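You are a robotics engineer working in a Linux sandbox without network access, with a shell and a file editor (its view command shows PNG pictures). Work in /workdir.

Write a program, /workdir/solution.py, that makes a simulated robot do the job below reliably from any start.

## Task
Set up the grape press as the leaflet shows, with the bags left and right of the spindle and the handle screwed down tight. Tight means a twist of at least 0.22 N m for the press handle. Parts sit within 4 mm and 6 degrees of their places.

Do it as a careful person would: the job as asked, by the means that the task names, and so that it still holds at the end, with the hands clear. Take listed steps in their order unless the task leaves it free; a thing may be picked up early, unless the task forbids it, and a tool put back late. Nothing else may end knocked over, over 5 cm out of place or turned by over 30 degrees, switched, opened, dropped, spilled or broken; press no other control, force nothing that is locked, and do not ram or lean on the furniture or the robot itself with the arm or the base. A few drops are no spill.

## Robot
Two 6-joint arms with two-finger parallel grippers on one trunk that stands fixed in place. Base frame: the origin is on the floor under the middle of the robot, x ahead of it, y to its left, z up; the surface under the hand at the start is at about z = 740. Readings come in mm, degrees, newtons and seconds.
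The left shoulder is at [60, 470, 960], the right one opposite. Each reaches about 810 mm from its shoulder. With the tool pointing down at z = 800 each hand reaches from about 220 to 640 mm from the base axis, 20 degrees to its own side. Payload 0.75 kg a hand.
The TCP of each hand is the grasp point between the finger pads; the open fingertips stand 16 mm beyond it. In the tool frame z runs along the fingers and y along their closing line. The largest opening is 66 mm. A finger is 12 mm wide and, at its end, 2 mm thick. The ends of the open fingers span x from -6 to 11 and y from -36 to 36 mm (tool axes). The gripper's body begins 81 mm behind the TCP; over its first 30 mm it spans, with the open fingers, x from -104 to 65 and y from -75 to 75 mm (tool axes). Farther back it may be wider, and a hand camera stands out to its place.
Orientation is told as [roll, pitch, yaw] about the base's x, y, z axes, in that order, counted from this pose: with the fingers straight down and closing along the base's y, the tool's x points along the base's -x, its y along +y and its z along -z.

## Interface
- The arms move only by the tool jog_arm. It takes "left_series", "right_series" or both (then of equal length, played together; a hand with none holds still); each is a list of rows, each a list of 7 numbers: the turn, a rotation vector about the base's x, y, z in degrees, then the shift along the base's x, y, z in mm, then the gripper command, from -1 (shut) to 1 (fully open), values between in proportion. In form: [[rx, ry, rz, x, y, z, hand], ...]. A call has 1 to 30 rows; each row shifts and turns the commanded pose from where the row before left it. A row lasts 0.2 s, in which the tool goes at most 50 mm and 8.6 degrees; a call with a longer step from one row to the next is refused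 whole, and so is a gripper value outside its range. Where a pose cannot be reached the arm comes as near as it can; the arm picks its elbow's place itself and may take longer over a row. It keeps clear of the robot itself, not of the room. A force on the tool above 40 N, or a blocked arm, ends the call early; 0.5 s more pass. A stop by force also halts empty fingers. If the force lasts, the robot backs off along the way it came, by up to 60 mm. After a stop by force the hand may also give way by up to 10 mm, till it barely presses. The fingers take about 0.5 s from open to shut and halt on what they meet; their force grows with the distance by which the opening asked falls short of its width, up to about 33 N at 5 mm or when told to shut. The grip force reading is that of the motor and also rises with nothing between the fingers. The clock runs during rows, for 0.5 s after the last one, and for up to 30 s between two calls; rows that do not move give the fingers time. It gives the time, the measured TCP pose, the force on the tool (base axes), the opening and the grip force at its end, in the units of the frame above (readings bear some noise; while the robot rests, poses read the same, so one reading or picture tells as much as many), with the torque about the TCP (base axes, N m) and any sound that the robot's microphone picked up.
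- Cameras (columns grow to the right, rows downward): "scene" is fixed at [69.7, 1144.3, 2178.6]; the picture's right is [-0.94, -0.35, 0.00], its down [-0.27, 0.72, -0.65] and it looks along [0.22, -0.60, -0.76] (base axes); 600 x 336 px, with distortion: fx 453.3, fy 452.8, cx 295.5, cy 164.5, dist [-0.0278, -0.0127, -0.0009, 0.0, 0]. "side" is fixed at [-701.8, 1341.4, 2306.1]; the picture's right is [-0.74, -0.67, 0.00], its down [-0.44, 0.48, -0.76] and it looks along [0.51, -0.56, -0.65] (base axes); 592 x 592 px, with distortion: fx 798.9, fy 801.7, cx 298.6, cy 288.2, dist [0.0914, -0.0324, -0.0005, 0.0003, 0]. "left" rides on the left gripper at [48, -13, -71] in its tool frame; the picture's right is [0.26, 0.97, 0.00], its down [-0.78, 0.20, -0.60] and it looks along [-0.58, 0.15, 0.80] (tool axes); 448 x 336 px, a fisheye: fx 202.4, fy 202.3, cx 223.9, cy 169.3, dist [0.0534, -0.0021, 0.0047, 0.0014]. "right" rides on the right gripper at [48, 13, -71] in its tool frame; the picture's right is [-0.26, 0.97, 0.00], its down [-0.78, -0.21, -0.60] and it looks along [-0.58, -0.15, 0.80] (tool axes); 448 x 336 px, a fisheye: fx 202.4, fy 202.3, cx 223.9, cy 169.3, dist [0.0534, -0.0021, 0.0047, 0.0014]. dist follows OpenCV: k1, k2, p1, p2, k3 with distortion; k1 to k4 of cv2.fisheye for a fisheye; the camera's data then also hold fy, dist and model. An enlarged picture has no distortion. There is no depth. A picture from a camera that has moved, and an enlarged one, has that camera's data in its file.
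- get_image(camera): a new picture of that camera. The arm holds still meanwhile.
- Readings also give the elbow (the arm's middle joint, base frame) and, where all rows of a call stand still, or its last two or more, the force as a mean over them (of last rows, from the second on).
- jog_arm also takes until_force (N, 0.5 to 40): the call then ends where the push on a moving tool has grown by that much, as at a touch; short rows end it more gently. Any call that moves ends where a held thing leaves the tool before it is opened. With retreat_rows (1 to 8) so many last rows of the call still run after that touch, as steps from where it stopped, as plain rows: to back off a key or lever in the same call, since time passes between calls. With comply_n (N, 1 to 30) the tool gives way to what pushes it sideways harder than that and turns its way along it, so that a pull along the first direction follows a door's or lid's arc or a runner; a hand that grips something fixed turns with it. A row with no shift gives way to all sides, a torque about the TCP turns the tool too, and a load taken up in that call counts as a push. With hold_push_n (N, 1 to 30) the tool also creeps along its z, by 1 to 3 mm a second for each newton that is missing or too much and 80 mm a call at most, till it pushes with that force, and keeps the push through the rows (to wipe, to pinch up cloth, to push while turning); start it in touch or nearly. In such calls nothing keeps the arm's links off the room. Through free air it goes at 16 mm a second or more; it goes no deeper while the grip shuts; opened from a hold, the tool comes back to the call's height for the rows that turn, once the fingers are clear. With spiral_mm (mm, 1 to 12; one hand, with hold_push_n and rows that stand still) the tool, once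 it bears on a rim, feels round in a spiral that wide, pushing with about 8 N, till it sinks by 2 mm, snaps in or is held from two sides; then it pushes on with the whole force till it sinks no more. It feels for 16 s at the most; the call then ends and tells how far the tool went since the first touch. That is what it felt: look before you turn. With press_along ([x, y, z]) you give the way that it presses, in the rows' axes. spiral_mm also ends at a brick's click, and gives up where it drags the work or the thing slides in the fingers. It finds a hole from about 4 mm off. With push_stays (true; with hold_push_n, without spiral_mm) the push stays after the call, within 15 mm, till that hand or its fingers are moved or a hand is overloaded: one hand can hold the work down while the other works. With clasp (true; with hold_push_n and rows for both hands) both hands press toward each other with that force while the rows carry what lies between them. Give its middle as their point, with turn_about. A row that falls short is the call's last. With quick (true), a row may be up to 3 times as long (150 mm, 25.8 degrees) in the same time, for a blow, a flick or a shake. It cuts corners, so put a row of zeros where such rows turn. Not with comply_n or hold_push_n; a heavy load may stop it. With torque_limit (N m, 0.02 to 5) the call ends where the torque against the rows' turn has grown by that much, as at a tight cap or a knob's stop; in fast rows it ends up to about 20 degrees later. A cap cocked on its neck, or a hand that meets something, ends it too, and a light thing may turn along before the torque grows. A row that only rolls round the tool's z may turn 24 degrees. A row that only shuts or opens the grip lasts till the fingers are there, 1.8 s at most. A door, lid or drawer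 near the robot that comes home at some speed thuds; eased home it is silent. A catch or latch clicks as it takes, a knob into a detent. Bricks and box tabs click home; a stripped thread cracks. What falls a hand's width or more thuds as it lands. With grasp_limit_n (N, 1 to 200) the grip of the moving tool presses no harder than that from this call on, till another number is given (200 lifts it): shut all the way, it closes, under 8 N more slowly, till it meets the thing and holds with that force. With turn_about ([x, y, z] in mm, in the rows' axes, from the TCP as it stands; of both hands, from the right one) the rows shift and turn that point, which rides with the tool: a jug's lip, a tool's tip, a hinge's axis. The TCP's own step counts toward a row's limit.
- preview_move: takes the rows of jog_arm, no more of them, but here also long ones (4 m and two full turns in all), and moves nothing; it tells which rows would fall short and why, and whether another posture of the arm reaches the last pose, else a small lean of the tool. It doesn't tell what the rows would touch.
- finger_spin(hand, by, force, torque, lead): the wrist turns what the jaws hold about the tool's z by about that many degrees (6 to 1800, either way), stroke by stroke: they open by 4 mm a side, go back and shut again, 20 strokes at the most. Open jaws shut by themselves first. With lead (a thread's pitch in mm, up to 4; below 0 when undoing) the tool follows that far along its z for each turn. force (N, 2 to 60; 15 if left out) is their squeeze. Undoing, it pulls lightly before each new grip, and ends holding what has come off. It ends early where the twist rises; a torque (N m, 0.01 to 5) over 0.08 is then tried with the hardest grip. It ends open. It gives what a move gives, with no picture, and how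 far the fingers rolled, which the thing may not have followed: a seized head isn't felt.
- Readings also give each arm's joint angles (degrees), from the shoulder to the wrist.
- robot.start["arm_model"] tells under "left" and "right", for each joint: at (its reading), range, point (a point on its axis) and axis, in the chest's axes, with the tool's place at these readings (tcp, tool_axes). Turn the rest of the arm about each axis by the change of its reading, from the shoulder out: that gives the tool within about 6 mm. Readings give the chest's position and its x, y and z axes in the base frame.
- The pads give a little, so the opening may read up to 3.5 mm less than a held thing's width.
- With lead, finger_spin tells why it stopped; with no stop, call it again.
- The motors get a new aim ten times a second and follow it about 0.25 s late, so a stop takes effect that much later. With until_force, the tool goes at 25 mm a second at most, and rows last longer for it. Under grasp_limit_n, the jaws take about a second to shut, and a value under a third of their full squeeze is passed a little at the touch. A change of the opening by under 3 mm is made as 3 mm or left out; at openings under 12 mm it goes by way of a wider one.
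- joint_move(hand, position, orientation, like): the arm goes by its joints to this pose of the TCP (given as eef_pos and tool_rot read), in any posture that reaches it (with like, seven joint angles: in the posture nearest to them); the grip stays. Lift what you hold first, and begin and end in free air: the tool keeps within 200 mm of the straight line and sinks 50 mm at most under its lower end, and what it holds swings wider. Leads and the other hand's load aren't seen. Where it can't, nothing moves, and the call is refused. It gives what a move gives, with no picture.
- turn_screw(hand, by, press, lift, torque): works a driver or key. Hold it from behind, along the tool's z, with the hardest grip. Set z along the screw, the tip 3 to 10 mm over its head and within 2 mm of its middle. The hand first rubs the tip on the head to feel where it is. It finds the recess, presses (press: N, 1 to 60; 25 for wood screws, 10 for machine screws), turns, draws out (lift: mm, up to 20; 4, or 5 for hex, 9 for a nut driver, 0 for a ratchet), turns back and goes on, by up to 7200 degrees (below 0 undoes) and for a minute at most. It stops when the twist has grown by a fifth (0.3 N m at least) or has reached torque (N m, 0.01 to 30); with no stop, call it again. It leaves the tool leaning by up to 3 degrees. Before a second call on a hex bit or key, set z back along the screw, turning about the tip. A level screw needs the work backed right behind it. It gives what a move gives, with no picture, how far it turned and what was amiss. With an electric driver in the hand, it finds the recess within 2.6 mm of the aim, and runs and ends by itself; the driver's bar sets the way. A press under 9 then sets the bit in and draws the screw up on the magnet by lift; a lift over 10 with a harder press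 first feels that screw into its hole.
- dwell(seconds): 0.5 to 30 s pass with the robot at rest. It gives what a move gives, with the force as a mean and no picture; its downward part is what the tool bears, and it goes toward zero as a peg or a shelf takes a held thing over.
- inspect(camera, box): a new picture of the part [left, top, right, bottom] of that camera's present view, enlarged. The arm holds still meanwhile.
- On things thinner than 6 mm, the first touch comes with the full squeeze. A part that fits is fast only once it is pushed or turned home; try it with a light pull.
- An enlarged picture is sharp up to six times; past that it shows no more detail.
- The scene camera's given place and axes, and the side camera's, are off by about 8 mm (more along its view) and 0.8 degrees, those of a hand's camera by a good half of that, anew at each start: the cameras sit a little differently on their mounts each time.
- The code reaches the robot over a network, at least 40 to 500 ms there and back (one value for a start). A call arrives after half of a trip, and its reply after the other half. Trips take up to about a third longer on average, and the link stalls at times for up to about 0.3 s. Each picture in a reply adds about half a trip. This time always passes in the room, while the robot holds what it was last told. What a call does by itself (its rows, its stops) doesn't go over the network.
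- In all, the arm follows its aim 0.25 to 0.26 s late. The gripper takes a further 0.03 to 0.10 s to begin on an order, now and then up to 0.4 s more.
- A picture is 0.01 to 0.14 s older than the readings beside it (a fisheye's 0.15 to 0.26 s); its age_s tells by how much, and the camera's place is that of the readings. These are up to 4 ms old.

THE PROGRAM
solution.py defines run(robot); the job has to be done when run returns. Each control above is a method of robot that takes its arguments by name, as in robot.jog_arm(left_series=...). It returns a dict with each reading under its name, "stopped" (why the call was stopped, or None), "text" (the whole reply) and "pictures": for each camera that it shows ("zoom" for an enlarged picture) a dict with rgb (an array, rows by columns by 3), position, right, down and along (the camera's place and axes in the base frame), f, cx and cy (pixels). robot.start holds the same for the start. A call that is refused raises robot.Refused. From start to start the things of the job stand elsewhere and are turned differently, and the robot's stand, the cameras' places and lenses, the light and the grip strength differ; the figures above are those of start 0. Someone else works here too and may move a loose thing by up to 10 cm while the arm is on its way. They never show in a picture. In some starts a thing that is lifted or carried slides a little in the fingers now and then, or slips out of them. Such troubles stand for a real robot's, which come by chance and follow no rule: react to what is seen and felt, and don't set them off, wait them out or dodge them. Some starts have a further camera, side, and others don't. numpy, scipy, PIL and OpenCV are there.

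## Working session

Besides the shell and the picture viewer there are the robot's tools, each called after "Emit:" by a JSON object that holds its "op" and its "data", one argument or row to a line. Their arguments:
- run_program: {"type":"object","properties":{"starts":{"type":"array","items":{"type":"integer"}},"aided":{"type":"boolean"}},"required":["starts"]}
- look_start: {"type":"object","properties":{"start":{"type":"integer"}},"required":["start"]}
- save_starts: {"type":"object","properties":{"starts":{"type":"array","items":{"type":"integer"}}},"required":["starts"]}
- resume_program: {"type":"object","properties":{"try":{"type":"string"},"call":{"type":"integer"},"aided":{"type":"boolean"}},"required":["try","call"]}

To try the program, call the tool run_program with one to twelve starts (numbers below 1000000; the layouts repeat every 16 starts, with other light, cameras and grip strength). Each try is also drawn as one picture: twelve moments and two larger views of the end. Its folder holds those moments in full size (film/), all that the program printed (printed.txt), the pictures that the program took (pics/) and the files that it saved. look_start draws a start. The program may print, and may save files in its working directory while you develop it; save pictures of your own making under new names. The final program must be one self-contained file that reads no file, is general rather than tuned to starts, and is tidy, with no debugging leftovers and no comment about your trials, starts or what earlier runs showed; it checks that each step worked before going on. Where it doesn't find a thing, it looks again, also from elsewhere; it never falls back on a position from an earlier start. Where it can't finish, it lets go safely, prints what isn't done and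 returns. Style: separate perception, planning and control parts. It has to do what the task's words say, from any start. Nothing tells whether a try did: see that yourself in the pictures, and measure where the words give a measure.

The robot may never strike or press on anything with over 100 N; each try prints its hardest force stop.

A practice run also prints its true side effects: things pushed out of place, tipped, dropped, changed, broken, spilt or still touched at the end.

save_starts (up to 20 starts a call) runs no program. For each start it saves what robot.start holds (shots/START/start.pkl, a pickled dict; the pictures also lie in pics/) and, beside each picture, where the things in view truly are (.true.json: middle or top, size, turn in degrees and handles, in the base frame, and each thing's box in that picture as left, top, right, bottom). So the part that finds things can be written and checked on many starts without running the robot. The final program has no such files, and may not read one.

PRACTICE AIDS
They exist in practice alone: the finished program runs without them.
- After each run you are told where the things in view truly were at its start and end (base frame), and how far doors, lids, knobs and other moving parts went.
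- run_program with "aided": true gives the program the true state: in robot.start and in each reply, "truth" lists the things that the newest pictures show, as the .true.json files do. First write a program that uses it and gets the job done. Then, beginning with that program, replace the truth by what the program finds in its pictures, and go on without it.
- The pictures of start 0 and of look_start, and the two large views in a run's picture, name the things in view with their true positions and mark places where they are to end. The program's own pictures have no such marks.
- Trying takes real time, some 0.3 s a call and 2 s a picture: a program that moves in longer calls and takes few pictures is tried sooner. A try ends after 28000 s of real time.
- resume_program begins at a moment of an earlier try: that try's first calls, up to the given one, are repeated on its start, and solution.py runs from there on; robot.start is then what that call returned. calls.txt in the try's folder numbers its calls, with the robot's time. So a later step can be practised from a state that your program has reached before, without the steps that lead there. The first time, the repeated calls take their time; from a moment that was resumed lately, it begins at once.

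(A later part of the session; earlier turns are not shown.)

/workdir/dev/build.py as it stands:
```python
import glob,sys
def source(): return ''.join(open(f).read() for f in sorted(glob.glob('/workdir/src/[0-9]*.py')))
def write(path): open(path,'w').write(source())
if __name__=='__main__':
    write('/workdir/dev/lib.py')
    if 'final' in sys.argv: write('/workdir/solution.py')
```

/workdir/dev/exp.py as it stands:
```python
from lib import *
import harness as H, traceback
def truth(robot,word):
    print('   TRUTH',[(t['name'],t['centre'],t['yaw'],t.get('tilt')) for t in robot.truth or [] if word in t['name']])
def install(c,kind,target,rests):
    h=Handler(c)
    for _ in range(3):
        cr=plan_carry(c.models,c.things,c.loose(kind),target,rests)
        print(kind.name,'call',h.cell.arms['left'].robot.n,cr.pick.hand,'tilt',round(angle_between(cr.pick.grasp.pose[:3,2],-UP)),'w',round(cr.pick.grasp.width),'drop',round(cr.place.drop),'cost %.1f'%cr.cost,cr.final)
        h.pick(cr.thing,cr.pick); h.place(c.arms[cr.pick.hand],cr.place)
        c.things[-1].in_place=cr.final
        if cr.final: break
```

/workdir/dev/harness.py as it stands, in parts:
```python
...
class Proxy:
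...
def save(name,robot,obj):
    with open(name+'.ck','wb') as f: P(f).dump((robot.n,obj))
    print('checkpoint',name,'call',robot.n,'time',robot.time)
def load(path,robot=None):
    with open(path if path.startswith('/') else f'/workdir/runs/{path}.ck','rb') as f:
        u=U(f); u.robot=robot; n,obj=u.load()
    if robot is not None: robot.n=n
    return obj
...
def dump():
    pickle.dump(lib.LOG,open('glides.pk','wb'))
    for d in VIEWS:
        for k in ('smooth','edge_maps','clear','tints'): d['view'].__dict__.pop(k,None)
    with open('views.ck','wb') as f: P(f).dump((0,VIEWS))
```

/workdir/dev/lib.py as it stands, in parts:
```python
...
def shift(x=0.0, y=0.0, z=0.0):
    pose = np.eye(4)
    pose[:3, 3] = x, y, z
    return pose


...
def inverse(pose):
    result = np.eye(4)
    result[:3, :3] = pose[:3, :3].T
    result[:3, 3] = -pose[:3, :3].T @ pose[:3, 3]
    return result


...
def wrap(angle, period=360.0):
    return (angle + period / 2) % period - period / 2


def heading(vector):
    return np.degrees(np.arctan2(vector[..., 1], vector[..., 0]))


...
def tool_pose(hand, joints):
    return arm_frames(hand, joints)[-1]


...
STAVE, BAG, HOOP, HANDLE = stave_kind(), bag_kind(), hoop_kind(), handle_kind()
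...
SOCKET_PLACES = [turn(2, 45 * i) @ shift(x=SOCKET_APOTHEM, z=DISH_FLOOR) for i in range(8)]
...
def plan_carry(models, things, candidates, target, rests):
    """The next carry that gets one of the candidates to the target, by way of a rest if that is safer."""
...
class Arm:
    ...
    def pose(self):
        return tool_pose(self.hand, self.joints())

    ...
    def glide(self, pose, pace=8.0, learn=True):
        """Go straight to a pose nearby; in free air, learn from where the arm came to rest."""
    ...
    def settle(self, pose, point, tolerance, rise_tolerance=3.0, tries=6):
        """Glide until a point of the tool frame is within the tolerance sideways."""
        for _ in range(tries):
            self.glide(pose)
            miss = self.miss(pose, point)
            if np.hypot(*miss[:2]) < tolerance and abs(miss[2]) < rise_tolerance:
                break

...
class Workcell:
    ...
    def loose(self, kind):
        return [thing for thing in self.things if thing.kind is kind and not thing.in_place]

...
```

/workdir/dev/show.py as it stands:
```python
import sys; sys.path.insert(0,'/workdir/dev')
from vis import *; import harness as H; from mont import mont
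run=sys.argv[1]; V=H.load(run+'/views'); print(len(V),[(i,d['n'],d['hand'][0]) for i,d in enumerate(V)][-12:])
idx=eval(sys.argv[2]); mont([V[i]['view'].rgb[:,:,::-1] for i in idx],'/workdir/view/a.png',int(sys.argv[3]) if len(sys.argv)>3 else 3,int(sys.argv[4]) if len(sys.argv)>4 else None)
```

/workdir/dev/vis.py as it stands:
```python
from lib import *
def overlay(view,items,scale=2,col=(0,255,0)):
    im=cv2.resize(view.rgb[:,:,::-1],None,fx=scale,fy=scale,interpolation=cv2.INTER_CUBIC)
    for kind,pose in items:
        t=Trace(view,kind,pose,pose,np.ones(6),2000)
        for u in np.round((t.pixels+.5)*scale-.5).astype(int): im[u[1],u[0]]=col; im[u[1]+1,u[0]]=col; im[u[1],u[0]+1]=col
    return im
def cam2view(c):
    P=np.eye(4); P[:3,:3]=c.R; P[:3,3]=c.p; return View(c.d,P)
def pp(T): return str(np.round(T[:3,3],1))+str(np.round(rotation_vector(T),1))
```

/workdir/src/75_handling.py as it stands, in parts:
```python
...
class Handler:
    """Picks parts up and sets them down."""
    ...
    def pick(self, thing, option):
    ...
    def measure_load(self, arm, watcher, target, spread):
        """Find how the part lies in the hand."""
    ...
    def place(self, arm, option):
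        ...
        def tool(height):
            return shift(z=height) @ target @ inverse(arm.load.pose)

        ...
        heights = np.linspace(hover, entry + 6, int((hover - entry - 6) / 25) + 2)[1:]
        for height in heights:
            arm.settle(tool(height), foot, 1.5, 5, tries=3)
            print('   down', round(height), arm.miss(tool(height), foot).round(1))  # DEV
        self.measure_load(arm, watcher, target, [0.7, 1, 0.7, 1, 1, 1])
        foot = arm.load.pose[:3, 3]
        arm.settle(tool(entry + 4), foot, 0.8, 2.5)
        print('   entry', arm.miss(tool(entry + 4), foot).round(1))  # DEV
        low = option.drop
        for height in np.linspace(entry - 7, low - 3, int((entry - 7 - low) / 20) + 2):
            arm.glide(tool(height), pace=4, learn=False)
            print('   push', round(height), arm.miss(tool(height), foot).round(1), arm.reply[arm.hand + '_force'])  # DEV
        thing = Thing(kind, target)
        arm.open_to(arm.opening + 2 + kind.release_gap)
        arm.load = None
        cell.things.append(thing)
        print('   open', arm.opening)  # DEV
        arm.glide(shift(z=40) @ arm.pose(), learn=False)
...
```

Emit:
{"op": "resume_program", "data": {
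  "try": "runs/014_start9",
  "call": 238,
  "aided": true
}}

```text
start 9: the program ran to its end; ended at 610 s after 149 calls; force stops 0; side effects: none; picture: runs/015_start9/film.png
truly, at the start (base frame, mm): oak stave middle [338.0, 201.0, 803.0], turned -91.0 degrees; oak stave middle [337.0, 157.0, 803.0], turned -91.0 degrees; oak stave middle [335.0, 113.0, 803.0], turned -91.0 degrees; oak stave middle [334.0, 69.0, 803.0], turned -91.0 degrees; oak stave middle [418.0, 199.0, 803.0], turned -91.0 degrees; oak stave middle [417.0, 155.0, 803.0], turned -91.0 degrees; oak stave middle [415.0, 111.0, 803.0], turned -91.0 degrees; oak stave middle [414.0, 67.0, 803.0], turned -91.0 degrees; iron hoop middle [612.0, -571.0, 751.0], turned -156.0 degrees; grape bag middle [433.0, -377.0, 775.0], turned 127.0 degrees; grape bag middle [545.0, -377.0, 775.0], turned -16.0 degrees; pressing board middle [406.0, -519.0, 755.0], turned -78.0 degrees; spacer block middle [625.0, 249.0, 752.0], turned 61.0 degrees; spacer block middle [400.0, 281.0, 752.0], turned -90.0 degrees; thrust washer middle [559.0, 107.0, 744.0], turned -54.0 degrees; press handle middle [311.0, -102.0, 753.0], turned 99.0 degrees
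truly, at the end (base frame, mm): oak stave middle [338.0, 201.0, 803.0], turned -91.0 degrees; oak stave middle [337.0, 157.0, 803.0], turned -91.0 degrees; oak stave middle [557.0, -102.0, 837.0], turned -135.0 degrees; oak stave middle [570.0, -149.0, 841.0], turned -9.0 degrees; oak stave middle [418.0, 199.0, 803.0], turned -91.0 degrees; oak stave middle [417.0, 155.0, 803.0], turned -91.0 degrees; oak stave middle [415.0, 111.0, 803.0], turned -91.0 degrees; oak stave middle [589.0, -298.0, 745.0], turned -140.0 degrees; iron hoop middle [612.0, -571.0, 751.0], turned -156.0 degrees; grape bag middle [511.0, -179.0, 815.0], turned -90.0 degrees; grape bag middle [514.0, -118.0, 815.0], turned 88.0 degrees; pressing board middle [406.0, -519.0, 755.0], turned -78.0 degrees; spacer block middle [625.0, 249.0, 752.0], turned 61.0 degrees; spacer block middle [400.0, 281.0, 752.0], turned -90.0 degrees; thrust washer middle [559.0, 107.0, 744.0], turned -54.0 degrees; press handle middle [311.0, -102.0, 753.0], turned 99.0 degrees
 left tilt 55 w 10 drop 0 cost 1.7 True
   close stave share 0.90 n 156 d [-1.7  0.3  1.4] [ 0.2 -0.1  0.3] doubt [0.2 0.1 0.1 0.1 0.5 0.2]
   close stave share 0.96 n 204 d [ 0.1 -0.  -0.1] [-0.  -0.1 -0. ] doubt [0.2 0.1 0.1 0.1 0.6 0.2]
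   at grasp [ 0.  -0.3  0. ]
   shut 8.9 33.0 for 10 [ 0.2 -0.8  0. ]
   hover 126 entry 20
   anchor left share 1.00 n 15 d [-2.2 -0.9  0.1] [ 0.1 -0.1 -0. ] doubt [0.1 0.1 0.1 0.5 0.9 0.7]
   anchor right share 0.76 n 68 d [ 0.3 -0.3 -0. ] [ 0.1 -0.1 -0. ] doubt [0.1 0.1 0.1 0.3 0.7 0.6]
   held stave share 0.78 n 310 d [ 3.9 -3.6 -0.4] [ 0.  -0.3 -1.3] doubt [0.2 0.2 0.2 0.2 0.1 0.1]
   down 106 [-0.  -0.4 -1. ]
   down 86 [ 0.6  1.1 -0.4]
   down 66 [-0.6  0.3 -2.6]
   down 46 [-0.7 -0.   1.5]
   down 26 [-1.7  0.  -2.9]
   anchor left share 0.88 n 29 d [-1.3 -0.8  1.1] [ 0.1 -0.1 -0. ] doubt [0.1 0.1 0.1 0.3 0.3 0.5]
   anchor right share 0.62 n 33 d [ 0.6 -0.3 -0.2] [ 0.1 -0.1 -0. ] doubt [0.1 0.1 0.1 0.3 0.7 0.6]
   held stave share 0.80 n 229 d [-1.   0.3  0.7] [-0.3 -0.   0.4] doubt [0.1 0.3 0.1 0.2 0.1 0.1]
   entry [ 0.1  0.2 -1.9]
   push 13 [ 0.4 -1.9  6.1] [1.7, -2.6, 2.9]
   push -3 [ 0.5 -2.1  6.6] [1.1, -2.3, 3.5]
   open 18.9
   anchor left share 0.44 n 18 d [-0.7 -1.3  0.2] [-0. -0. -0.] doubt [0.1 0.1 0.1 0.6 0.5 0.7]
   anchor right share 0.61 n 30 d [ 0.3 -0.3  0.2] [ 0.  -0.1  0. ] doubt [0.1 0.1 0.1 0.3 0.7 0.7]
   placed stave share 0.53 n 206 d [ 0.5 -3.2  3.3] [ 0.2 -0.1  0.3] doubt [0.2 0.1 0.1 0.  0.1 0.1]
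   TRUTH [([557.0, -102.0, 837.0], -135.0, 0), ([570.0, -149.0, 841.0], -9.0, 43), ([589.0, -298.0, 745.0], -140.0, 90)]
checkpoint stave1 call 382 time 599.9
stave call 382 right tilt 40 w 42 drop 0 cost 1.4 True
   close stave share 0.00 n 0 d [0. 0. 0.] [0. 0. 0.] doubt [inf inf inf inf inf inf]
Traceback (most recent call last):
  File "solution.py", line 9, in run
    free.remove(i); install(c,STAVE,c.base@SOCKET_PLACES[i],lambda:[c.base@SOCKET_PLACES[j] for j in free])
                    ~~~~~~~^^^^^^^^^^^^^^^^^^^^^^^^^^^^^^^^^^^^^^^^^^^^^^^^^^^^^^^^^^^^^^^^^^^^^^^^^^^^^^^^
  File "/workdir/dev/exp.py", line 10, in install
    h.pick(cr.thing,cr.pick); h.place(c.arms[cr.pick.hand],cr.place)
    ~~~~~~^^^^^^^^^^^^^^^^^^
  File "/workdir/dev/lib.py", line 1399, in pick
    self.close_up(arm, thing)
    ~~~~~~~~~~~~~^^^^^^^^^^^^
  File "/workdir/dev/lib.py", line 1390, in close_up
    raise Trouble(f"the {thing.kind.name} is not where it was")
lib.Trouble: the stave is not where it was
```

```bash
cd /workdir; head -48 runs/015_start9/printed.txt; python3 dev/show.py 015_start9 "range(16)" 4 380
```

```text
stave call 238 right tilt 30 w 10 drop 0 cost 0.7 True
   close stave share 0.95 n 189 d [0.8 2.3 1.8] [-0.   0.1 -0.3] doubt [0.1 0.1 0.1 0.1 0.1 0.3]
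   close stave share 0.85 n 136 d [ 0.2 -0.2 -0.3] [-0.  0.  0.] doubt [0.4 0.1 0.1 0.1 0.4 0.3]
   at grasp [0.1 0.4 0.9]
   shut 8.9 33.1 for 10 [0.1 0.5 0.8]
   hover 81 entry 20
   anchor right share 0.95 n 69 d [ 0.6 -0.4  0.3] [ 0. -0.  0.] doubt [0.1 0.1 0.1 0.1 0.2 0.6]
   anchor left share 0.85 n 112 d [0.5 0.1 1. ] [ 0.  -0.1 -0. ] doubt [0.1 0.1 0.1 0.2 0.5 0.5]
   held stave share 0.94 n 307 d [-0.8  1.2 -1. ] [ 0.3  0.4 -0.4] doubt [0.1 0.2 0.1 0.1 0.1 0.1]
   down 63 [-0.2  1.   0.9]
   down 44 [0.7 0.9 2.3]
   down 26 [-0.7  0.2 -0.6]
   anchor right share 0.88 n 61 d [ 0.4 -0.3  0.5] [ 0. -0.  0.] doubt [0.1 0.1 0.1 0.1 0.1 0.5]
   anchor left share 0.82 n 73 d [0.5 0.1 1. ] [ 0.  -0.1 -0. ] doubt [0.1 0.1 0.1 0.2 0.4 0.5]
   held stave share 0.94 n 296 d [-0.3  0.1 -0.3] [ 0.1  0.2 -0.1] doubt [0.1 0.1 0.1 0.1 0.1 0.1]
   entry [-0.3 -0.2 -0.5]
   push 13 [2.9 2.4 7.3] [6.8, 2.1, 8.3]
   push -3 [ 6.8  5.6 23. ] [-1.6, -2.4, 14.9]
   open 18.9
   anchor right share 0.49 n 49 d [ 0.7 -0.5  0.1] [-0.  0. -0.] doubt [0.1 0.1 0.1 0.1 0.1 0.7]
   anchor left share 0.81 n 91 d [0.2 0.1 1. ] [ 0.  -0.1 -0.1] doubt [0.1 0.1 0.1 0.2 0.4 0.5]
   placed stave share 0.25 n 88 d [-7.4  2.1  0.9] [ 1.2 -0.9  0.1] doubt [0.3 0.2 0.3 0.2 0.3 0.2]
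   TRUTH [([570.0, -151.0, 841.0], -9.0, 43)]
checkpoint stave0 call 282 time 449.0
stave call 282 right tilt 35 w 10 drop 0 cost 1.3 True
   close stave share 0.96 n 190 d [0.6 1.3 1.5] [-0.1  0.1 -0.3] doubt [0.1 0.1 0.1 0.1 0.1 0.3]
   close stave share 0.90 n 180 d [-0.  -0.2  0.1] [-0. -0. -0.] doubt [0.1 0.1 0.1 0.1 0.1 0.3]
   at grasp [-0.3 -0.6 -1.3]
   shut 8.9 32.7 for 10 [ 0.3 -0.8 -1.3]
   hover 126 entry 20
   anchor right share 1.00 n 48 d [ 0.1 -0.2  0. ] [ 0.  0. -0.] doubt [0.1 0.1 0.1 0.2 0.3 0.7]
   anchor left share 0.77 n 103 d [ 0.2 -0.2  1.1] [ 0.  -0.1 -0. ] doubt [0.1 0.1 0.1 0.2 0.5 0.5]
   held stave share 0.98 n 281 d [ 0.3  1.  -0.9] [ 0.   0.2 -0.5] doubt [0.1 0.1 0.2 0.1 0.1 0.1]
   down 106 [-0.1  1.1 -0.8]
   down 86 [0.4 0.4 1. ]
   down 66 [0.7 0.8 0.1]
   down 46 [ 1.2 -0.1  0.4]
   down 26 [-0.1  0.4 -0.7]
   anchor right share 0.93 n 40 d [-0.  -0.5  0.1] [ 0. -0. -0.] doubt [0.1 0.1 0.1 0.2 0.2 0.6]
   anchor left share 0.50 n 23 d [ 0.1 -0.3  0.5] [-0. -0.  0.] doubt [0.1 0.1 0.1 0.2 1.  0.7]
   held stave share 0.84 n 174 d [0.5 0.2 1.2] [ 0.3 -0.3  0. ] doubt [0.1 0.4 0.3 0.1 0.1 0.1]
   entry [ 0.4  0.2 -0.5]
   push 13 [3.9 4.7 8.2] [1.3, 0.5, 8.6]
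   push -3 [11.4  8.2 23.9] [-0.5, -0.6, 18.3]
   open 18.9
   anchor right share 0.65 n 35 d [-0.7 -0.7 -0.2] [-0.  0. -0.] doubt [0.1 0.1 0.1 0.2 0.2 0.8]
   anchor left share 0.53 n 18 d [-0.1 -0.1 -0. ] [0. 0. 0.] doubt [0.1 0.1 0.1 0.2 0.9 0.7]
   placed stave share 0.49 n 59 d [ 1.4  0.3 -6.9] [ 1.7  0.9 -0.3] doubt [0.8 1.  0.4 1.  0.8 0.2]
25 [(13, 322, 'l'), (14, 331, 'r'), (15, 333, 'l'), (16, 338, 'l'), (17, 341, 'l'), (18, 352, 'l'), (19, 354, 'r'), (20, 368, 'l'), (21, 370, 'r'), (22, 380, 'l'), (23, 382, 'r'), (24, 387, 'r')]
```

View /workdir/view/a.png

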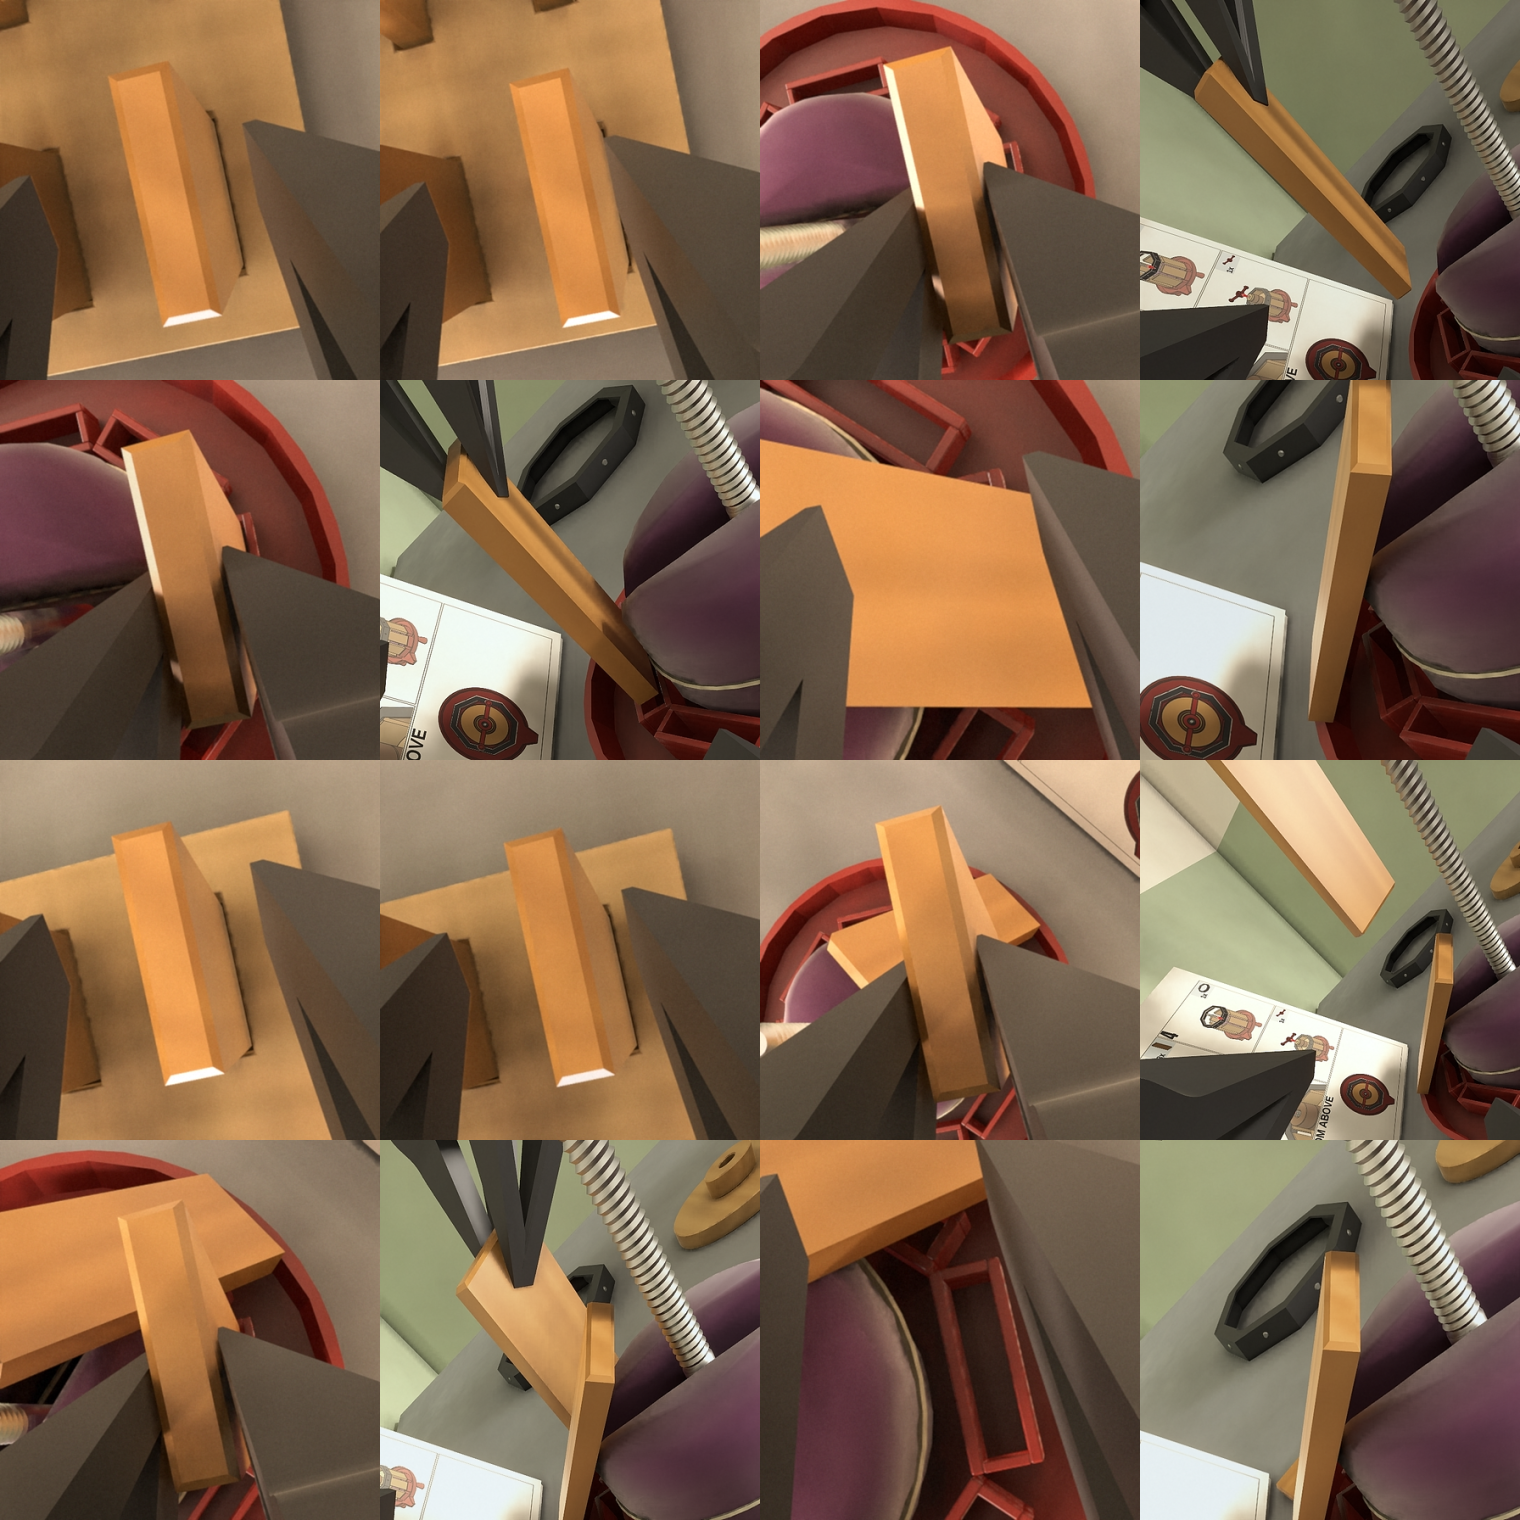

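```bash
cd /workdir; cat > /tmp/a.py <<'E'
import sys; sys.path.insert(0,'/workdir/dev')
from vis import *; import harness as H, pickle
G=pickle.load(open('runs/015_start9/glides.pk','rb'))
np.set_printoptions(formatter={'float':lambda x:'%5.2f'%x})
for g in G[:42]:
    h=g['hand']; e=tool_pose(h,g['got'])[:3,3]-tool_pose(h,g['want'])[:3,3]
    print(g['n'],h[0],'mv',(g['want']-g['start']).round(2),'err',(g['got']-g['want']),'aim-rd',g['aim']-g['readings'],'dir',''.join('+-'[int(d<0)] for d in g['direction']),'xyz',e,'' if g['learn'] else 'NL')
E
python3 /tmp/a.py | cut -c1-210
```

```text
243 r mv [ 0.02  2.55 -0.08 -0.31 -1.50  1.28] err [-0.02 -0.63  0.11 -0.06 -0.89  0.23] aim-rd [-0.05  0.03 -1.23 -0.01  0.69 -0.19] dir ++---+ xyz [ 1.00  3.20  6.22] 
246 r mv [ 0.01  1.04  0.64 -0.10 -0.12  0.36] err [ 0.00 -0.07  0.64 -0.11 -0.12  0.02] aim-rd [-0.07 -0.09 -1.13  0.08  0.54 -0.14] dir +++--+ xyz [-0.37 -1.93 -2.67] 
247 r mv [-0.00  0.07 -0.64  0.11  0.12 -0.02] err [ 0.01  0.24 -0.24 -0.10  0.22  0.03] aim-rd [-0.07 -0.35 -1.40  0.15  0.29 -0.17] dir ++---+ xyz [ 0.27 -0.20 -1.00] 
248 r mv [-0.01  1.03  2.10 -0.39 -2.92  1.62] err [ 0.01  0.32  0.01  0.17 -0.05 -0.02] aim-rd [-0.08 -0.60 -0.77 -0.05  0.40 -0.13] dir +++--+ xyz [-0.77 -0.24 -3.59] 
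249 r mv [-0.01 -0.32 -0.01 -0.17  0.05  0.02] err [-0.00  0.02  0.18 -0.03 -0.09  0.07] aim-rd [-0.08 -2.17 -0.95  0.03  0.47 -0.22] dir +-+--+ xyz [-0.10 -0.49 -1.18] 
250 r mv [ 0.00  0.37  0.23 -0.11 -0.61  0.36] err [ 0.02 -0.27 -0.11  0.03  0.34 -0.15] aim-rd [-0.10 -0.26 -0.78 -0.01  0.11 -0.04] dir +++--+ xyz [-0.14 -0.17  3.21] 
251 r mv [-0.02  0.27  0.11 -0.03 -0.34  0.15] err [ 0.00 -0.04 -0.10  0.02  0.02  0.05] aim-rd [-0.10 -0.30 -0.71 -0.02  0.19 -0.14] dir +++--+ xyz [ 0.06  0.42  0.93] 
253 r mv [ 0.00 -1.75 -2.48  0.67  3.65 -2.24] err [ 0.02  0.19  0.29  0.12 -0.02  0.13] aim-rd [-0.11 -2.13 -1.75  0.17  0.56 -0.41] dir +--++- xyz [-0.86 -1.11 -3.79] NL
258 r mv [ 0.20 -0.15  1.87 -0.08 -1.12 -0.21] err [-0.19  0.26  1.25  0.08 -0.98 -0.68] aim-rd [ 0.18 -0.60 -1.84 -0.07  0.99  0.50] dir +++--- xyz [ 0.97 -1.76 -9.32] 
263 r mv [ 0.27 -0.50 -0.19 -0.45  0.11 -0.11] err [-0.13 -0.29  0.26  0.14 -0.04 -0.18] aim-rd [ 0.25 -1.84 -1.73 -0.18  0.74  0.48] dir +-+--- xyz [-0.10 -0.99  1.66] 
264 r mv [ 0.13  0.19  3.40  0.15 -3.12 -1.50] err [ 0.00 -0.17 -0.59 -0.05  0.31 -0.01] aim-rd [ 0.21 -1.76 -1.06  0.20  0.41  0.43] dir +-++-- xyz [ 0.72  0.28  4.97] 
265 r mv [-0.00  0.17  0.59  0.05 -0.31  0.01] err [-0.01 -0.19  0.28  0.24 -0.22 -0.11] aim-rd [ 0.22 -1.63 -1.52 -0.05  0.72  0.54] dir +-++-- xyz [-0.29  0.51  0.81] 
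266 r mv [ 0.01  0.45  2.73  0.11 -2.67 -1.47] err [ 0.01 -0.16 -0.08  0.09 -0.07  0.18] aim-rd [ 0.20  0.08 -1.35 -0.07  0.73  0.33] dir ++++-- xyz [ 0.40  0.55  2.29] 
267 r mv [-0.01  0.70  2.58  0.32 -2.60 -1.68] err [ 0.03  0.31 -0.49 -0.03  0.47 -0.00] aim-rd [ 0.18 -0.27 -0.88 -0.01  0.23  0.39] dir ++++-- xyz [-0.25  0.36 -0.56] 
272 r mv [ 0.04 -0.33  0.74 -0.10 -0.81 -0.21] err [-0.01  0.26 -0.01  0.00 -0.06  0.10] aim-rd [ 0.19 -2.05 -1.01 -0.03  0.44  0.28] dir +-++-- xyz [ 0.08 -0.06 -2.60] 
273 r mv [ 0.01 -0.26  0.01 -0.00  0.06 -0.10] err [ 0.02  0.25 -0.04 -0.08  0.10  0.12] aim-rd [ 0.17 -2.22 -0.98  0.06  0.32  0.20] dir +-++-- xyz [-0.43 -0.11 -2.49] 
274 r mv [-0.02 -0.25  0.04  0.08 -0.10 -0.12] err [ 0.04  0.06 -0.04 -0.09  0.10 -0.29] aim-rd [ 0.14 -2.20 -0.95  0.12  0.25  0.52] dir +-++-- xyz [-0.35  0.07 -0.50] 
275 r mv [-0.04  0.40  1.32  0.36 -1.61 -0.58] err [-0.08 -0.44 -0.33  0.42 -0.07  0.16] aim-rd [ 0.23 -0.14 -0.63 -0.32  0.35  0.28] dir ++++-- xyz [ 1.86  1.07  7.15] NL
276 r mv [ 0.08  1.24  1.92  0.01 -2.03 -1.39] err [-0.26 -1.64 -0.68  1.10  0.15  0.71] aim-rd [ 0.41  1.06 -0.28 -1.00  0.13 -0.27] dir ++++-- xyz [ 4.19  2.18 22.62] NL
278 r mv [ 0.00 -1.20 -5.46 -1.08  5.79  3.47] err [ 0.00 -0.26  0.32  0.29 -0.04 -0.55] aim-rd [ 0.14 -1.91 -1.99 -0.49  0.67  1.14] dir +---++ xyz [-1.09  0.51  1.32] NL
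288 r mv [-0.03  2.00  0.17 -0.10 -1.92  1.02] err [ 0.05 -0.98  1.34 -0.19 -0.68  0.99] aim-rd [ 0.06  0.43 -2.04 -0.09  0.73 -0.65] dir +++--+ xyz [-0.54 -0.47  3.45] 
291 r mv [-0.05  1.14 -0.18 -0.04 -0.44 -0.20] err [ 0.05 -0.25  0.48 -0.27 -0.56  0.38] aim-rd [ 0.03  0.38 -2.11  0.12  1.09 -0.74] dir +++--+ xyz [ 0.27  0.76  0.70] 
292 r mv [-0.05  1.24  1.85 -0.30 -2.20  1.55] err [ 0.06  0.55 -0.40  0.01  0.84 -0.35] aim-rd [-0.02 -0.24 -1.56  0.03  0.08 -0.27] dir +++--+ xyz [-1.06 -2.05 -3.97] 
293 r mv [-0.06 -0.55  0.40 -0.01 -0.84  0.35] err [ 0.05  0.13 -0.06 -0.02 -0.40 -0.15] aim-rd [-0.18 -1.89 -1.62  0.05  0.73 -0.23] dir --+--+ xyz [-0.08  1.59 -0.87] 
294 r mv [-0.05 -0.13  0.06  0.02  0.40  0.15] err [ 0.04 -0.16  0.23 -0.02 -0.22  0.04] aim-rd [-0.21 -1.69 -1.87  0.07  1.17 -0.31] dir --+-++ xyz [-0.34  0.44  0.55] 
295 r mv [-0.04  0.50  0.26 -0.14 -0.46  0.46] err [ 0.03 -0.32 -0.07  0.14  0.16  0.15] aim-rd [-0.23  0.26 -1.73 -0.08  0.61 -0.44] dir -++--+ xyz [-0.44  0.52  3.55] 
296 r mv [-0.03  0.32  0.07 -0.14 -0.16 -0.15] err [ 0.02  0.15 -0.06 -0.04  0.17  0.14] aim-rd [-0.24  0.02 -1.69 -0.00  0.48 -0.54] dir -++--+ xyz [-0.27 -0.55 -1.34] 
298 r mv [ 0.00 -1.42 -2.97  0.76  3.63 -2.59] err [-0.01  0.23  0.06  0.02 -0.07 -0.04] aim-rd [-0.22 -1.85 -2.48  0.27  0.94 -0.62] dir ---++- xyz [-0.13 -0.28 -2.89] NL
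302 r mv [ 0.07 -0.04  1.74 -0.04 -1.50  0.47] err [-0.04  0.05 -0.27  0.24 -0.04 -0.47] aim-rd [ 0.03 -1.34 -0.84  0.04  0.22  0.26] dir +-++-+ xyz [ 1.04  0.64  1.63] 
307 r mv [-0.13 -0.07  1.12  0.34 -0.73 -0.73] err [ 0.10 -0.01 -0.12  0.17 -0.18 -0.06] aim-rd [-0.22 -1.31 -0.80 -0.05  0.38  0.02] dir --++-- xyz [ 0.33  1.53  1.40] 
308 r mv [-0.10  0.01  0.12 -0.17  0.18  0.06] err [ 0.11 -0.05  0.25  0.15 -0.11 -0.07] aim-rd [-0.30 -1.26 -1.08 -0.45  0.78  0.08] dir --+-+- xyz [-1.17  0.91 -0.90] 
309 r mv [-0.11  0.05 -0.25 -0.15  0.11  0.07] err [ 0.09 -0.04  0.24 -0.34  0.12 -0.07] aim-rd [-0.35 -1.23 -1.24 -0.07  0.63  0.13] dir --+-+- xyz [-1.34 -0.48 -1.72] 
310 r mv [-0.09  0.04 -0.24  0.34 -0.12  0.07] err [-0.10 -0.07  0.25  0.17  0.13 -0.48] aim-rd [-0.23 -1.18 -1.42 -0.03  0.53  0.58] dir --+++- xyz [-1.01 -0.93 -1.21] 
311 r mv [ 0.10  0.07 -0.25 -0.17 -0.13  0.48] err [-0.09 -0.07  0.20  0.16  0.16 -0.17] aim-rd [-0.03 -1.13 -1.54 -0.45  0.41  0.77] dir +-+-++ xyz [-0.95 -0.81 -0.90] 
312 r mv [ 0.09  0.07 -0.20 -0.16 -0.16  0.17] err [-0.11 -0.08  0.10 -0.24 -0.14  0.43] aim-rd [ 0.06 -1.06 -1.59 -0.16  0.25  0.28] dir +-+--+ xyz [ 0.69 -1.61  0.16] 
313 r mv [ 0.11  0.90  2.59  1.20 -3.22 -1.82] err [-0.04  0.29 -0.53  0.00 -0.21  0.20] aim-rd [ 0.06 -0.01 -1.02  0.06  0.42  0.05] dir ++++-- xyz [ 2.90  0.72  1.24] 
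314 r mv [ 0.04 -0.29  0.53 -0.00  0.21 -0.20] err [-0.03  0.29 -0.33  0.31  0.31 -0.30] aim-rd [ 0.08 -0.21 -0.85 -0.24  0.39  0.41] dir +++++- xyz [ 0.36  0.89 -0.76] 
315 r mv [ 0.03  0.74  2.73  0.81 -3.57 -1.23] err [-0.02  0.03 -0.23  0.09  0.21 -0.17] aim-rd [ 0.08 -0.15 -0.70 -0.24 -0.06  0.49] dir ++++-- xyz [ 0.32  0.37  1.03] 
316 r mv [ 0.02  1.21  2.35  1.23 -3.39 -1.53] err [-0.03  0.13 -0.19  0.26  0.05 -0.38] aim-rd [ 0.11 -0.28 -0.57 -0.48 -0.06  0.82] dir ++++-- xyz [ 0.59  0.62  0.11] 
317 r mv [ 0.03  1.31  2.04  1.28 -3.14 -1.53] err [ 0.02 -0.01  0.02 -0.19 -0.27  0.33] aim-rd [ 0.08 -0.23 -0.63 -0.20  0.23  0.37] dir ++++-- xyz [ 0.78 -0.19  0.35] 
318 r mv [-0.02  1.64  1.57  2.02 -2.71 -2.52] err [ 0.07  0.01  0.18  0.10 -0.28 -0.17] aim-rd [ 0.02 -0.25 -0.78 -0.36  0.43  0.65] dir ++++-- xyz [-0.34  0.41 -0.73] 
323 r mv [ 0.03  0.28 -0.37 -0.57  0.20  0.62] err [-0.03 -0.01  0.14  0.57  0.28 -0.63] aim-rd [ 0.07 -0.24 -1.56 -1.20  0.40  1.38] dir ++--++ xyz [-1.60  0.35 -0.93] 
```

```bash
cd /workdir; python3 - <<'E'
def sub(f,a,b,n=1):
    s=open(f).read(); assert a in s,(f,a); open(f,'w').write(s.replace(a,b) if n==0 else s.replace(a,b,n))
sub('src/75_handling.py','''        low = option.drop
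''','''        if getattr(self, 'stop', 0): return watcher  # DEV
        low = option.drop
''')
E
python3 dev/build.py
cat > solution.py <<'E'
import sys,time
sys.path.insert(0, '/workdir/dev')
from exp import *
def run(robot):
    robot=H.Proxy(robot)
    try:
        c=H.load('014_start9/bags',robot); h=Handler(c); h.stop=1
        target=c.base@SOCKET_PLACES[0]
        cr=plan_carry(c.models,c.things,c.loose(STAVE),target,lambda:[])
        arm=c.arms[cr.pick.hand]; h.pick(cr.thing,cr.pick); w=h.place(arm,cr.place); T=cr.place.part_pose
        H.save('entry',robot,(c,cr))
        rng=np.random.default_rng(0); foot=arm.load.pose[:3,3]
        where=lambda:(inverse(target)@arm.pose()@arm.load.pose)
        for k in range(36):
            o=rng.uniform(-2,2,2); tool=lambda z:shift(o[0],o[1],z)@T@inverse(arm.load.pose)
            arm.glide(tool(27),learn=False); arm.settle(tool(24),foot,1.5,2,tries=2); tr=[]
            for z in (21.5,19,16,13):
                arm.glide(tool(z),learn=False); tr.append(where()[:3,3].round(1))
                if tr[-1][2]<17: break
            print(k,'IN ' if tr[-1][2]<17.5 else 'out',*tr,round(wrap(heading(where()[:3,0]),180),1))
            if k%12==11:
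                arm.glide(tool(27),learn=False); h.measure_load(arm,w,T,[.7,1,.7,1,1,1])
    except Exception: traceback.print_exc()
    finally: H.dump()
E
```

```text
(no output)
```

Emit:
{"op": "resume_program", "data": {
  "try": "runs/014_start9",
  "call": 238,
  "aided": true
}}

```text
start 9: the program ran to its end; ended at 695 s after 277 calls; force stops 0; side effects: gp stave4 is still touched; picture: runs/016_start9/film.png
truly, at the start (base frame, mm): oak stave middle [338.0, 201.0, 803.0], turned -91.0 degrees; oak stave middle [337.0, 157.0, 803.0], turned -91.0 degrees; oak stave middle [335.0, 113.0, 803.0], turned -91.0 degrees; oak stave middle [334.0, 69.0, 803.0], turned -91.0 degrees; oak stave middle [418.0, 199.0, 803.0], turned -91.0 degrees; oak stave middle [417.0, 155.0, 803.0], turned -91.0 degrees; oak stave middle [415.0, 111.0, 803.0], turned -91.0 degrees; oak stave middle [414.0, 67.0, 803.0], turned -91.0 degrees; iron hoop middle [612.0, -571.0, 751.0], turned -156.0 degrees; grape bag middle [433.0, -377.0, 775.0], turned 127.0 degrees; grape bag middle [545.0, -377.0, 775.0], turned -16.0 degrees; pressing board middle [406.0, -519.0, 755.0], turned -78.0 degrees; spacer block middle [625.0, 249.0, 752.0], turned 61.0 degrees; spacer block middle [400.0, 281.0, 752.0], turned -90.0 degrees; thrust washer middle [559.0, 107.0, 744.0], turned -54.0 degrees; press handle middle [311.0, -102.0, 753.0], turned 99.0 degrees
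truly, at the end (base frame, mm): oak stave middle [338.0, 201.0, 803.0], turned -91.0 degrees; oak stave middle [337.0, 157.0, 803.0], turned -91.0 degrees; oak stave middle [335.0, 113.0, 803.0], turned -91.0 degrees; oak stave middle [577.0, -148.0, 863.0], turned 0.0 degrees; oak stave middle [418.0, 199.0, 803.0], turned -91.0 degrees; oak stave middle [417.0, 155.0, 803.0], turned -91.0 degrees; oak stave middle [415.0, 111.0, 803.0], turned -91.0 degrees; oak stave middle [414.0, 67.0, 803.0], turned -91.0 degrees; iron hoop middle [612.0, -571.0, 751.0], turned -156.0 degrees; grape bag middle [511.0, -179.0, 815.0], turned -90.0 degrees; grape bag middle [514.0, -118.0, 815.0], turned 89.0 degrees; pressing board middle [406.0, -519.0, 755.0], turned -78.0 degrees; spacer block middle [625.0, 249.0, 752.0], turned 61.0 degrees; spacer block middle [400.0, 281.0, 752.0], turned -90.0 degrees; thrust washer middle [559.0, 107.0, 744.0], turned -54.0 degrees; press handle middle [311.0, -102.0, 753.0], turned 99.0 degrees
 0.9] [ 0.  -0.1 -0. ] doubt [0.1 0.1 0.1 0.2 0.4 0.5]
   held stave share 0.62 n 194 d [-2.1 -3.1  1. ] [-2.1  1.2  0.1] doubt [0.1 0.3 0.2 0.2 0.1 0.1]
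12 out [-0.6 -0.2 21. ] [-0.2  0.1 20.9] [ 0.6  0.8 20.9] [ 1.8  1.6 20.7] -0.0
13 out [ 3.2  1.6 21.8] [ 3.2  2.3 20.9] [ 3.9  3.6 20.6] [ 5.1  4.1 20.5] -0.6
14 out [ 1.5  0.7 20.9] [ 1.5  0.8 20.8] [ 4.2  2.7 20.4] [ 4.2  3.  20.4] -0.9
15 out [ 2.1 -0.5 21.2] [ 2.7 -0.  20.7] [ 3.5  1.3 20.5] [ 4.5  1.6 20.4] -0.7
16 out [ 3.2  3.  25.9] [-1.5  1.2 20.7] [ 0.5  3.2 20.4] [ 0.4  3.3 20.2] 0.1
17 out [-1.  -0.6 20.8] [ 0.2  0.7 21.3] [ 1.3  1.1 20.5] [ 3.   1.8 20.2] -0.2
18 out [ 0.4  0.9 21.8] [ 0.5  1.  20.9] [ 0.9  2.  20.4] [ 1.4  3.3 20.4] -0.0
19 out [ 1.5 -0.5 22.1] [ 1.4  0.3 20.4] [ 3.1  1.2 20.2] [ 3.9  1.5 20.2] -1.0
20 out [ 1.1 -0.9 20.3] [ 1.2 -0.5 20.1] [ 1.3 -0.3 20.1] [ 2.3 -0.2 19.8] -0.7
21 out [-0.9 -0.5 20.1] [-1.9 -0.5 20.5] [ 2.5  1.1 20.1] [ 3.3  1.6 19.7] -0.5
22 out [-0.5  2.3 19.7] [-0.2  2.7 19.6] [ 1.   3.4 19.8] [ 1.9  3.7 19.7] -0.5
23 out [ 1.8  0.3 23.7] [ 0.3  1.4 19.6] [ 0.9  1.6 19.5] [ 1.1  2.1 19.5] -0.4
   anchor right share 0.89 n 50 d [ 0.4 -0.   0.5] [ 0. -0.  0.] doubt [0.1 0.1 0.1 0.1 0.1 0.5]
   anchor left share 0.90 n 87 d [0.3 0.  0.9] [ 0.  -0.1 -0. ] doubt [0.1 0.1 0.1 0.2 0.4 0.5]
   held stave share 0.98 n 312 d [ 2.9 -4.3  1.7] [-2.5 -1.5 -0.1] doubt [0.1 0.2 0.1 0.1 0.  0.1]
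24 out [-2.3  1.7 20.5] [-1.5  1.6 20.3] [-1.   1.8 20.2] [-0.2  2.4 20. ] -1.1
25 IN  [ 1.4 -0.9 19.9] [-0.5 -0.4 16.2] -0.1
26 IN  [-1.4 -1.7 19.5] [-1.4 -1.4 15.5] 0.1
27 IN  [-0.6 -0.9 22.8] [-1.6 -0.8 20. ] [-1.3 -2.5 14.1] -0.2
28 out [ 1.1  0.9 21.6] [ 1.3  1.1 20.2] [ 1.9  1.8 19.9] [ 2.7  2.1 19.6] -0.9
29 IN  [-2.6 -1.2 20.6] [-1.4 -0.6 20.5] [-0.8 -1.2 16.3] 0.1
30 IN  [-1.9 -2.  21.5] [-0.4 -0.5 20.9] [ 0.2  0.  20. ] [-0.6 -1.  14.9] 0.0
31 IN  [-1.7  0.3 22.4] [-1.6  0.4 19.7] [-1.3  0.4 19.5] [ 0.2  0.1 15.2] -0.1
32 IN  [-0.3  0.5 22.7] [-0.8  0.2 21.7] [-0.5 -0.  15.5] -0.2
33 out [ 0.4  2.  23.9] [-0.1  2.9 21. ] [ 0.3  3.8 20.1] [ 1.2  4.  20. ] -0.4
34 IN  [-0.4 -1.3 18.3] [-0.6 -1.3 14.3] 0.0
35 out [ 2.5  2.2 20.2] [ 3.   2.5 20.2] [ 3.5  2.9 20.2] [ 4.4  3.6 20.1] -0.7
   anchor right share 0.84 n 38 d [ 0.7 -0.3  0.5] [ 0. -0.  0.] doubt [0.1 0.1 0.1 0.1 0.3 0.7]
   anchor left share 0.90 n 81 d [0.3 0.  1. ] [ 0.  -0.1 -0. ] doubt [0.1 0.1 0.1 0.2 0.4 0.5]
   held stave share 0.95 n 303 d [-0.6 -0.2  0.6] [-0.   0.3 -0. ] doubt [0.1 0.1 0.1 0.1 0.  0.1]
```

```bash
cd /workdir; sed -n '10,36p' runs/016_start9/printed.txt
```

```text
   down 44 [-0.4  0.4 -0.1]
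   down 26 [-0.3  0.6  1.6]
   anchor right share 0.94 n 60 d [ 0.9 -0.2  0.5] [ 0. -0.  0.] doubt [0.1 0.1 0.1 0.1 0.1 0.5]
   anchor left share 0.87 n 82 d [ 0.4 -0.1  1. ] [ 0.  -0.1 -0. ] doubt [0.1 0.1 0.1 0.2 0.4 0.5]
   held stave share 0.72 n 225 d [-0.8 -0.2 -0.8] [ 0.5  0.4 -0. ] doubt [0.1 0.2 0.1 0.2 0.1 0.1]
   entry [-0.1  0.  -1.3]
checkpoint entry call 270 time 434.7
0 out [-0.2 -0.8 22.4] [ 2.3 -0.2 19.8] [ 2.6 -0.  19.8] [ 4.1  0.  19.7] -0.5
1 IN  [-2.  -1.1 22.9] [-1.1 -0.7 22.3] [-1.9 -0.5 16.6] -0.0
2 out [ 0.9  1.5 19.9] [ 2.1  2.  19.9] [ 2.3  2.3 19.8] [ 3.   2.4 19.7] -0.4
3 out [ 5.1  2.2 25.4] [ 2.7  2.  22.8] [ 2.9  2.  19.6] [ 4.2  2.5 19.4] -0.4
4 out [-0.3  2.6 20.5] [-0.4  2.7 19.5] [-0.1  2.9 19.4] [ 1.2  3.3 19.2] -0.2
5 out [ 0.9 -2.4 19.4] [ 1.5 -1.8 19.4] [ 1.6 -1.7 19.2] [ 2.5  0.6 18.9] -0.6
6 out [ 1.3 -3.8 19.5] [ 1.1 -1.7 18.9] [ 1.4 -1.  19. ] [ 2.3  1.5 18.3] -0.2
7 out [ 3.6 -0.7 23.9] [ 2.7 -1.4 20.1] [ 2.9 -1.  20. ] [ 4.4 -0.3 19.5] -0.5
8 out [ 0.4 -0.6 21.2] [ 0.4 -0.2 21. ] [ 0.2  1.  18.2] [ 1.1  2.  17.9] 0.0
9 IN  [ 0.3 -0.3 21.1] [-0.1 -0.3 17.5] [ 0.4  0.3 17.5] [ 1.4  1.8 17.3] -0.2
10 out [ 0.2 -1.3 23.2] [ 1.  -1.1 23.3] [ 1.  -0.5 20.3] [ 2.2  0.6 20. ] -0.2
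11 IN  [-0.3 -0.1 20.4] [-0.5  1.4 16.7] 0.1
   anchor right share 0.86 n 56 d [ 0.7 -0.1  0.6] [ 0. -0.  0.] doubt [0.1 0.1 0.1 0.1 0.1 0.5]
   anchor left share 0.90 n 82 d [ 0.2 -0.   0.9] [ 0.  -0.1 -0. ] doubt [0.1 0.1 0.1 0.2 0.4 0.5]
   held stave share 0.62 n 194 d [-2.1 -3.1  1. ] [-2.1  1.2  0.1] doubt [0.1 0.3 0.2 0.2 0.1 0.1]
12 out [-0.6 -0.2 21. ] [-0.2  0.1 20.9] [ 0.6  0.8 20.9] [ 1.8  1.6 20.7] -0.0
13 out [ 3.2  1.6 21.8] [ 3.2  2.3 20.9] [ 3.9  3.6 20.6] [ 5.1  4.1 20.5] -0.6
14 out [ 1.5  0.7 20.9] [ 1.5  0.8 20.8] [ 4.2  2.7 20.4] [ 4.2  3.  20.4] -0.9
15 out [ 2.1 -0.5 21.2] [ 2.7 -0.  20.7] [ 3.5  1.3 20.5] [ 4.5  1.6 20.4] -0.7
16 out [ 3.2  3.  25.9] [-1.5  1.2 20.7] [ 0.5  3.2 20.4] [ 0.4  3.3 20.2] 0.1
```

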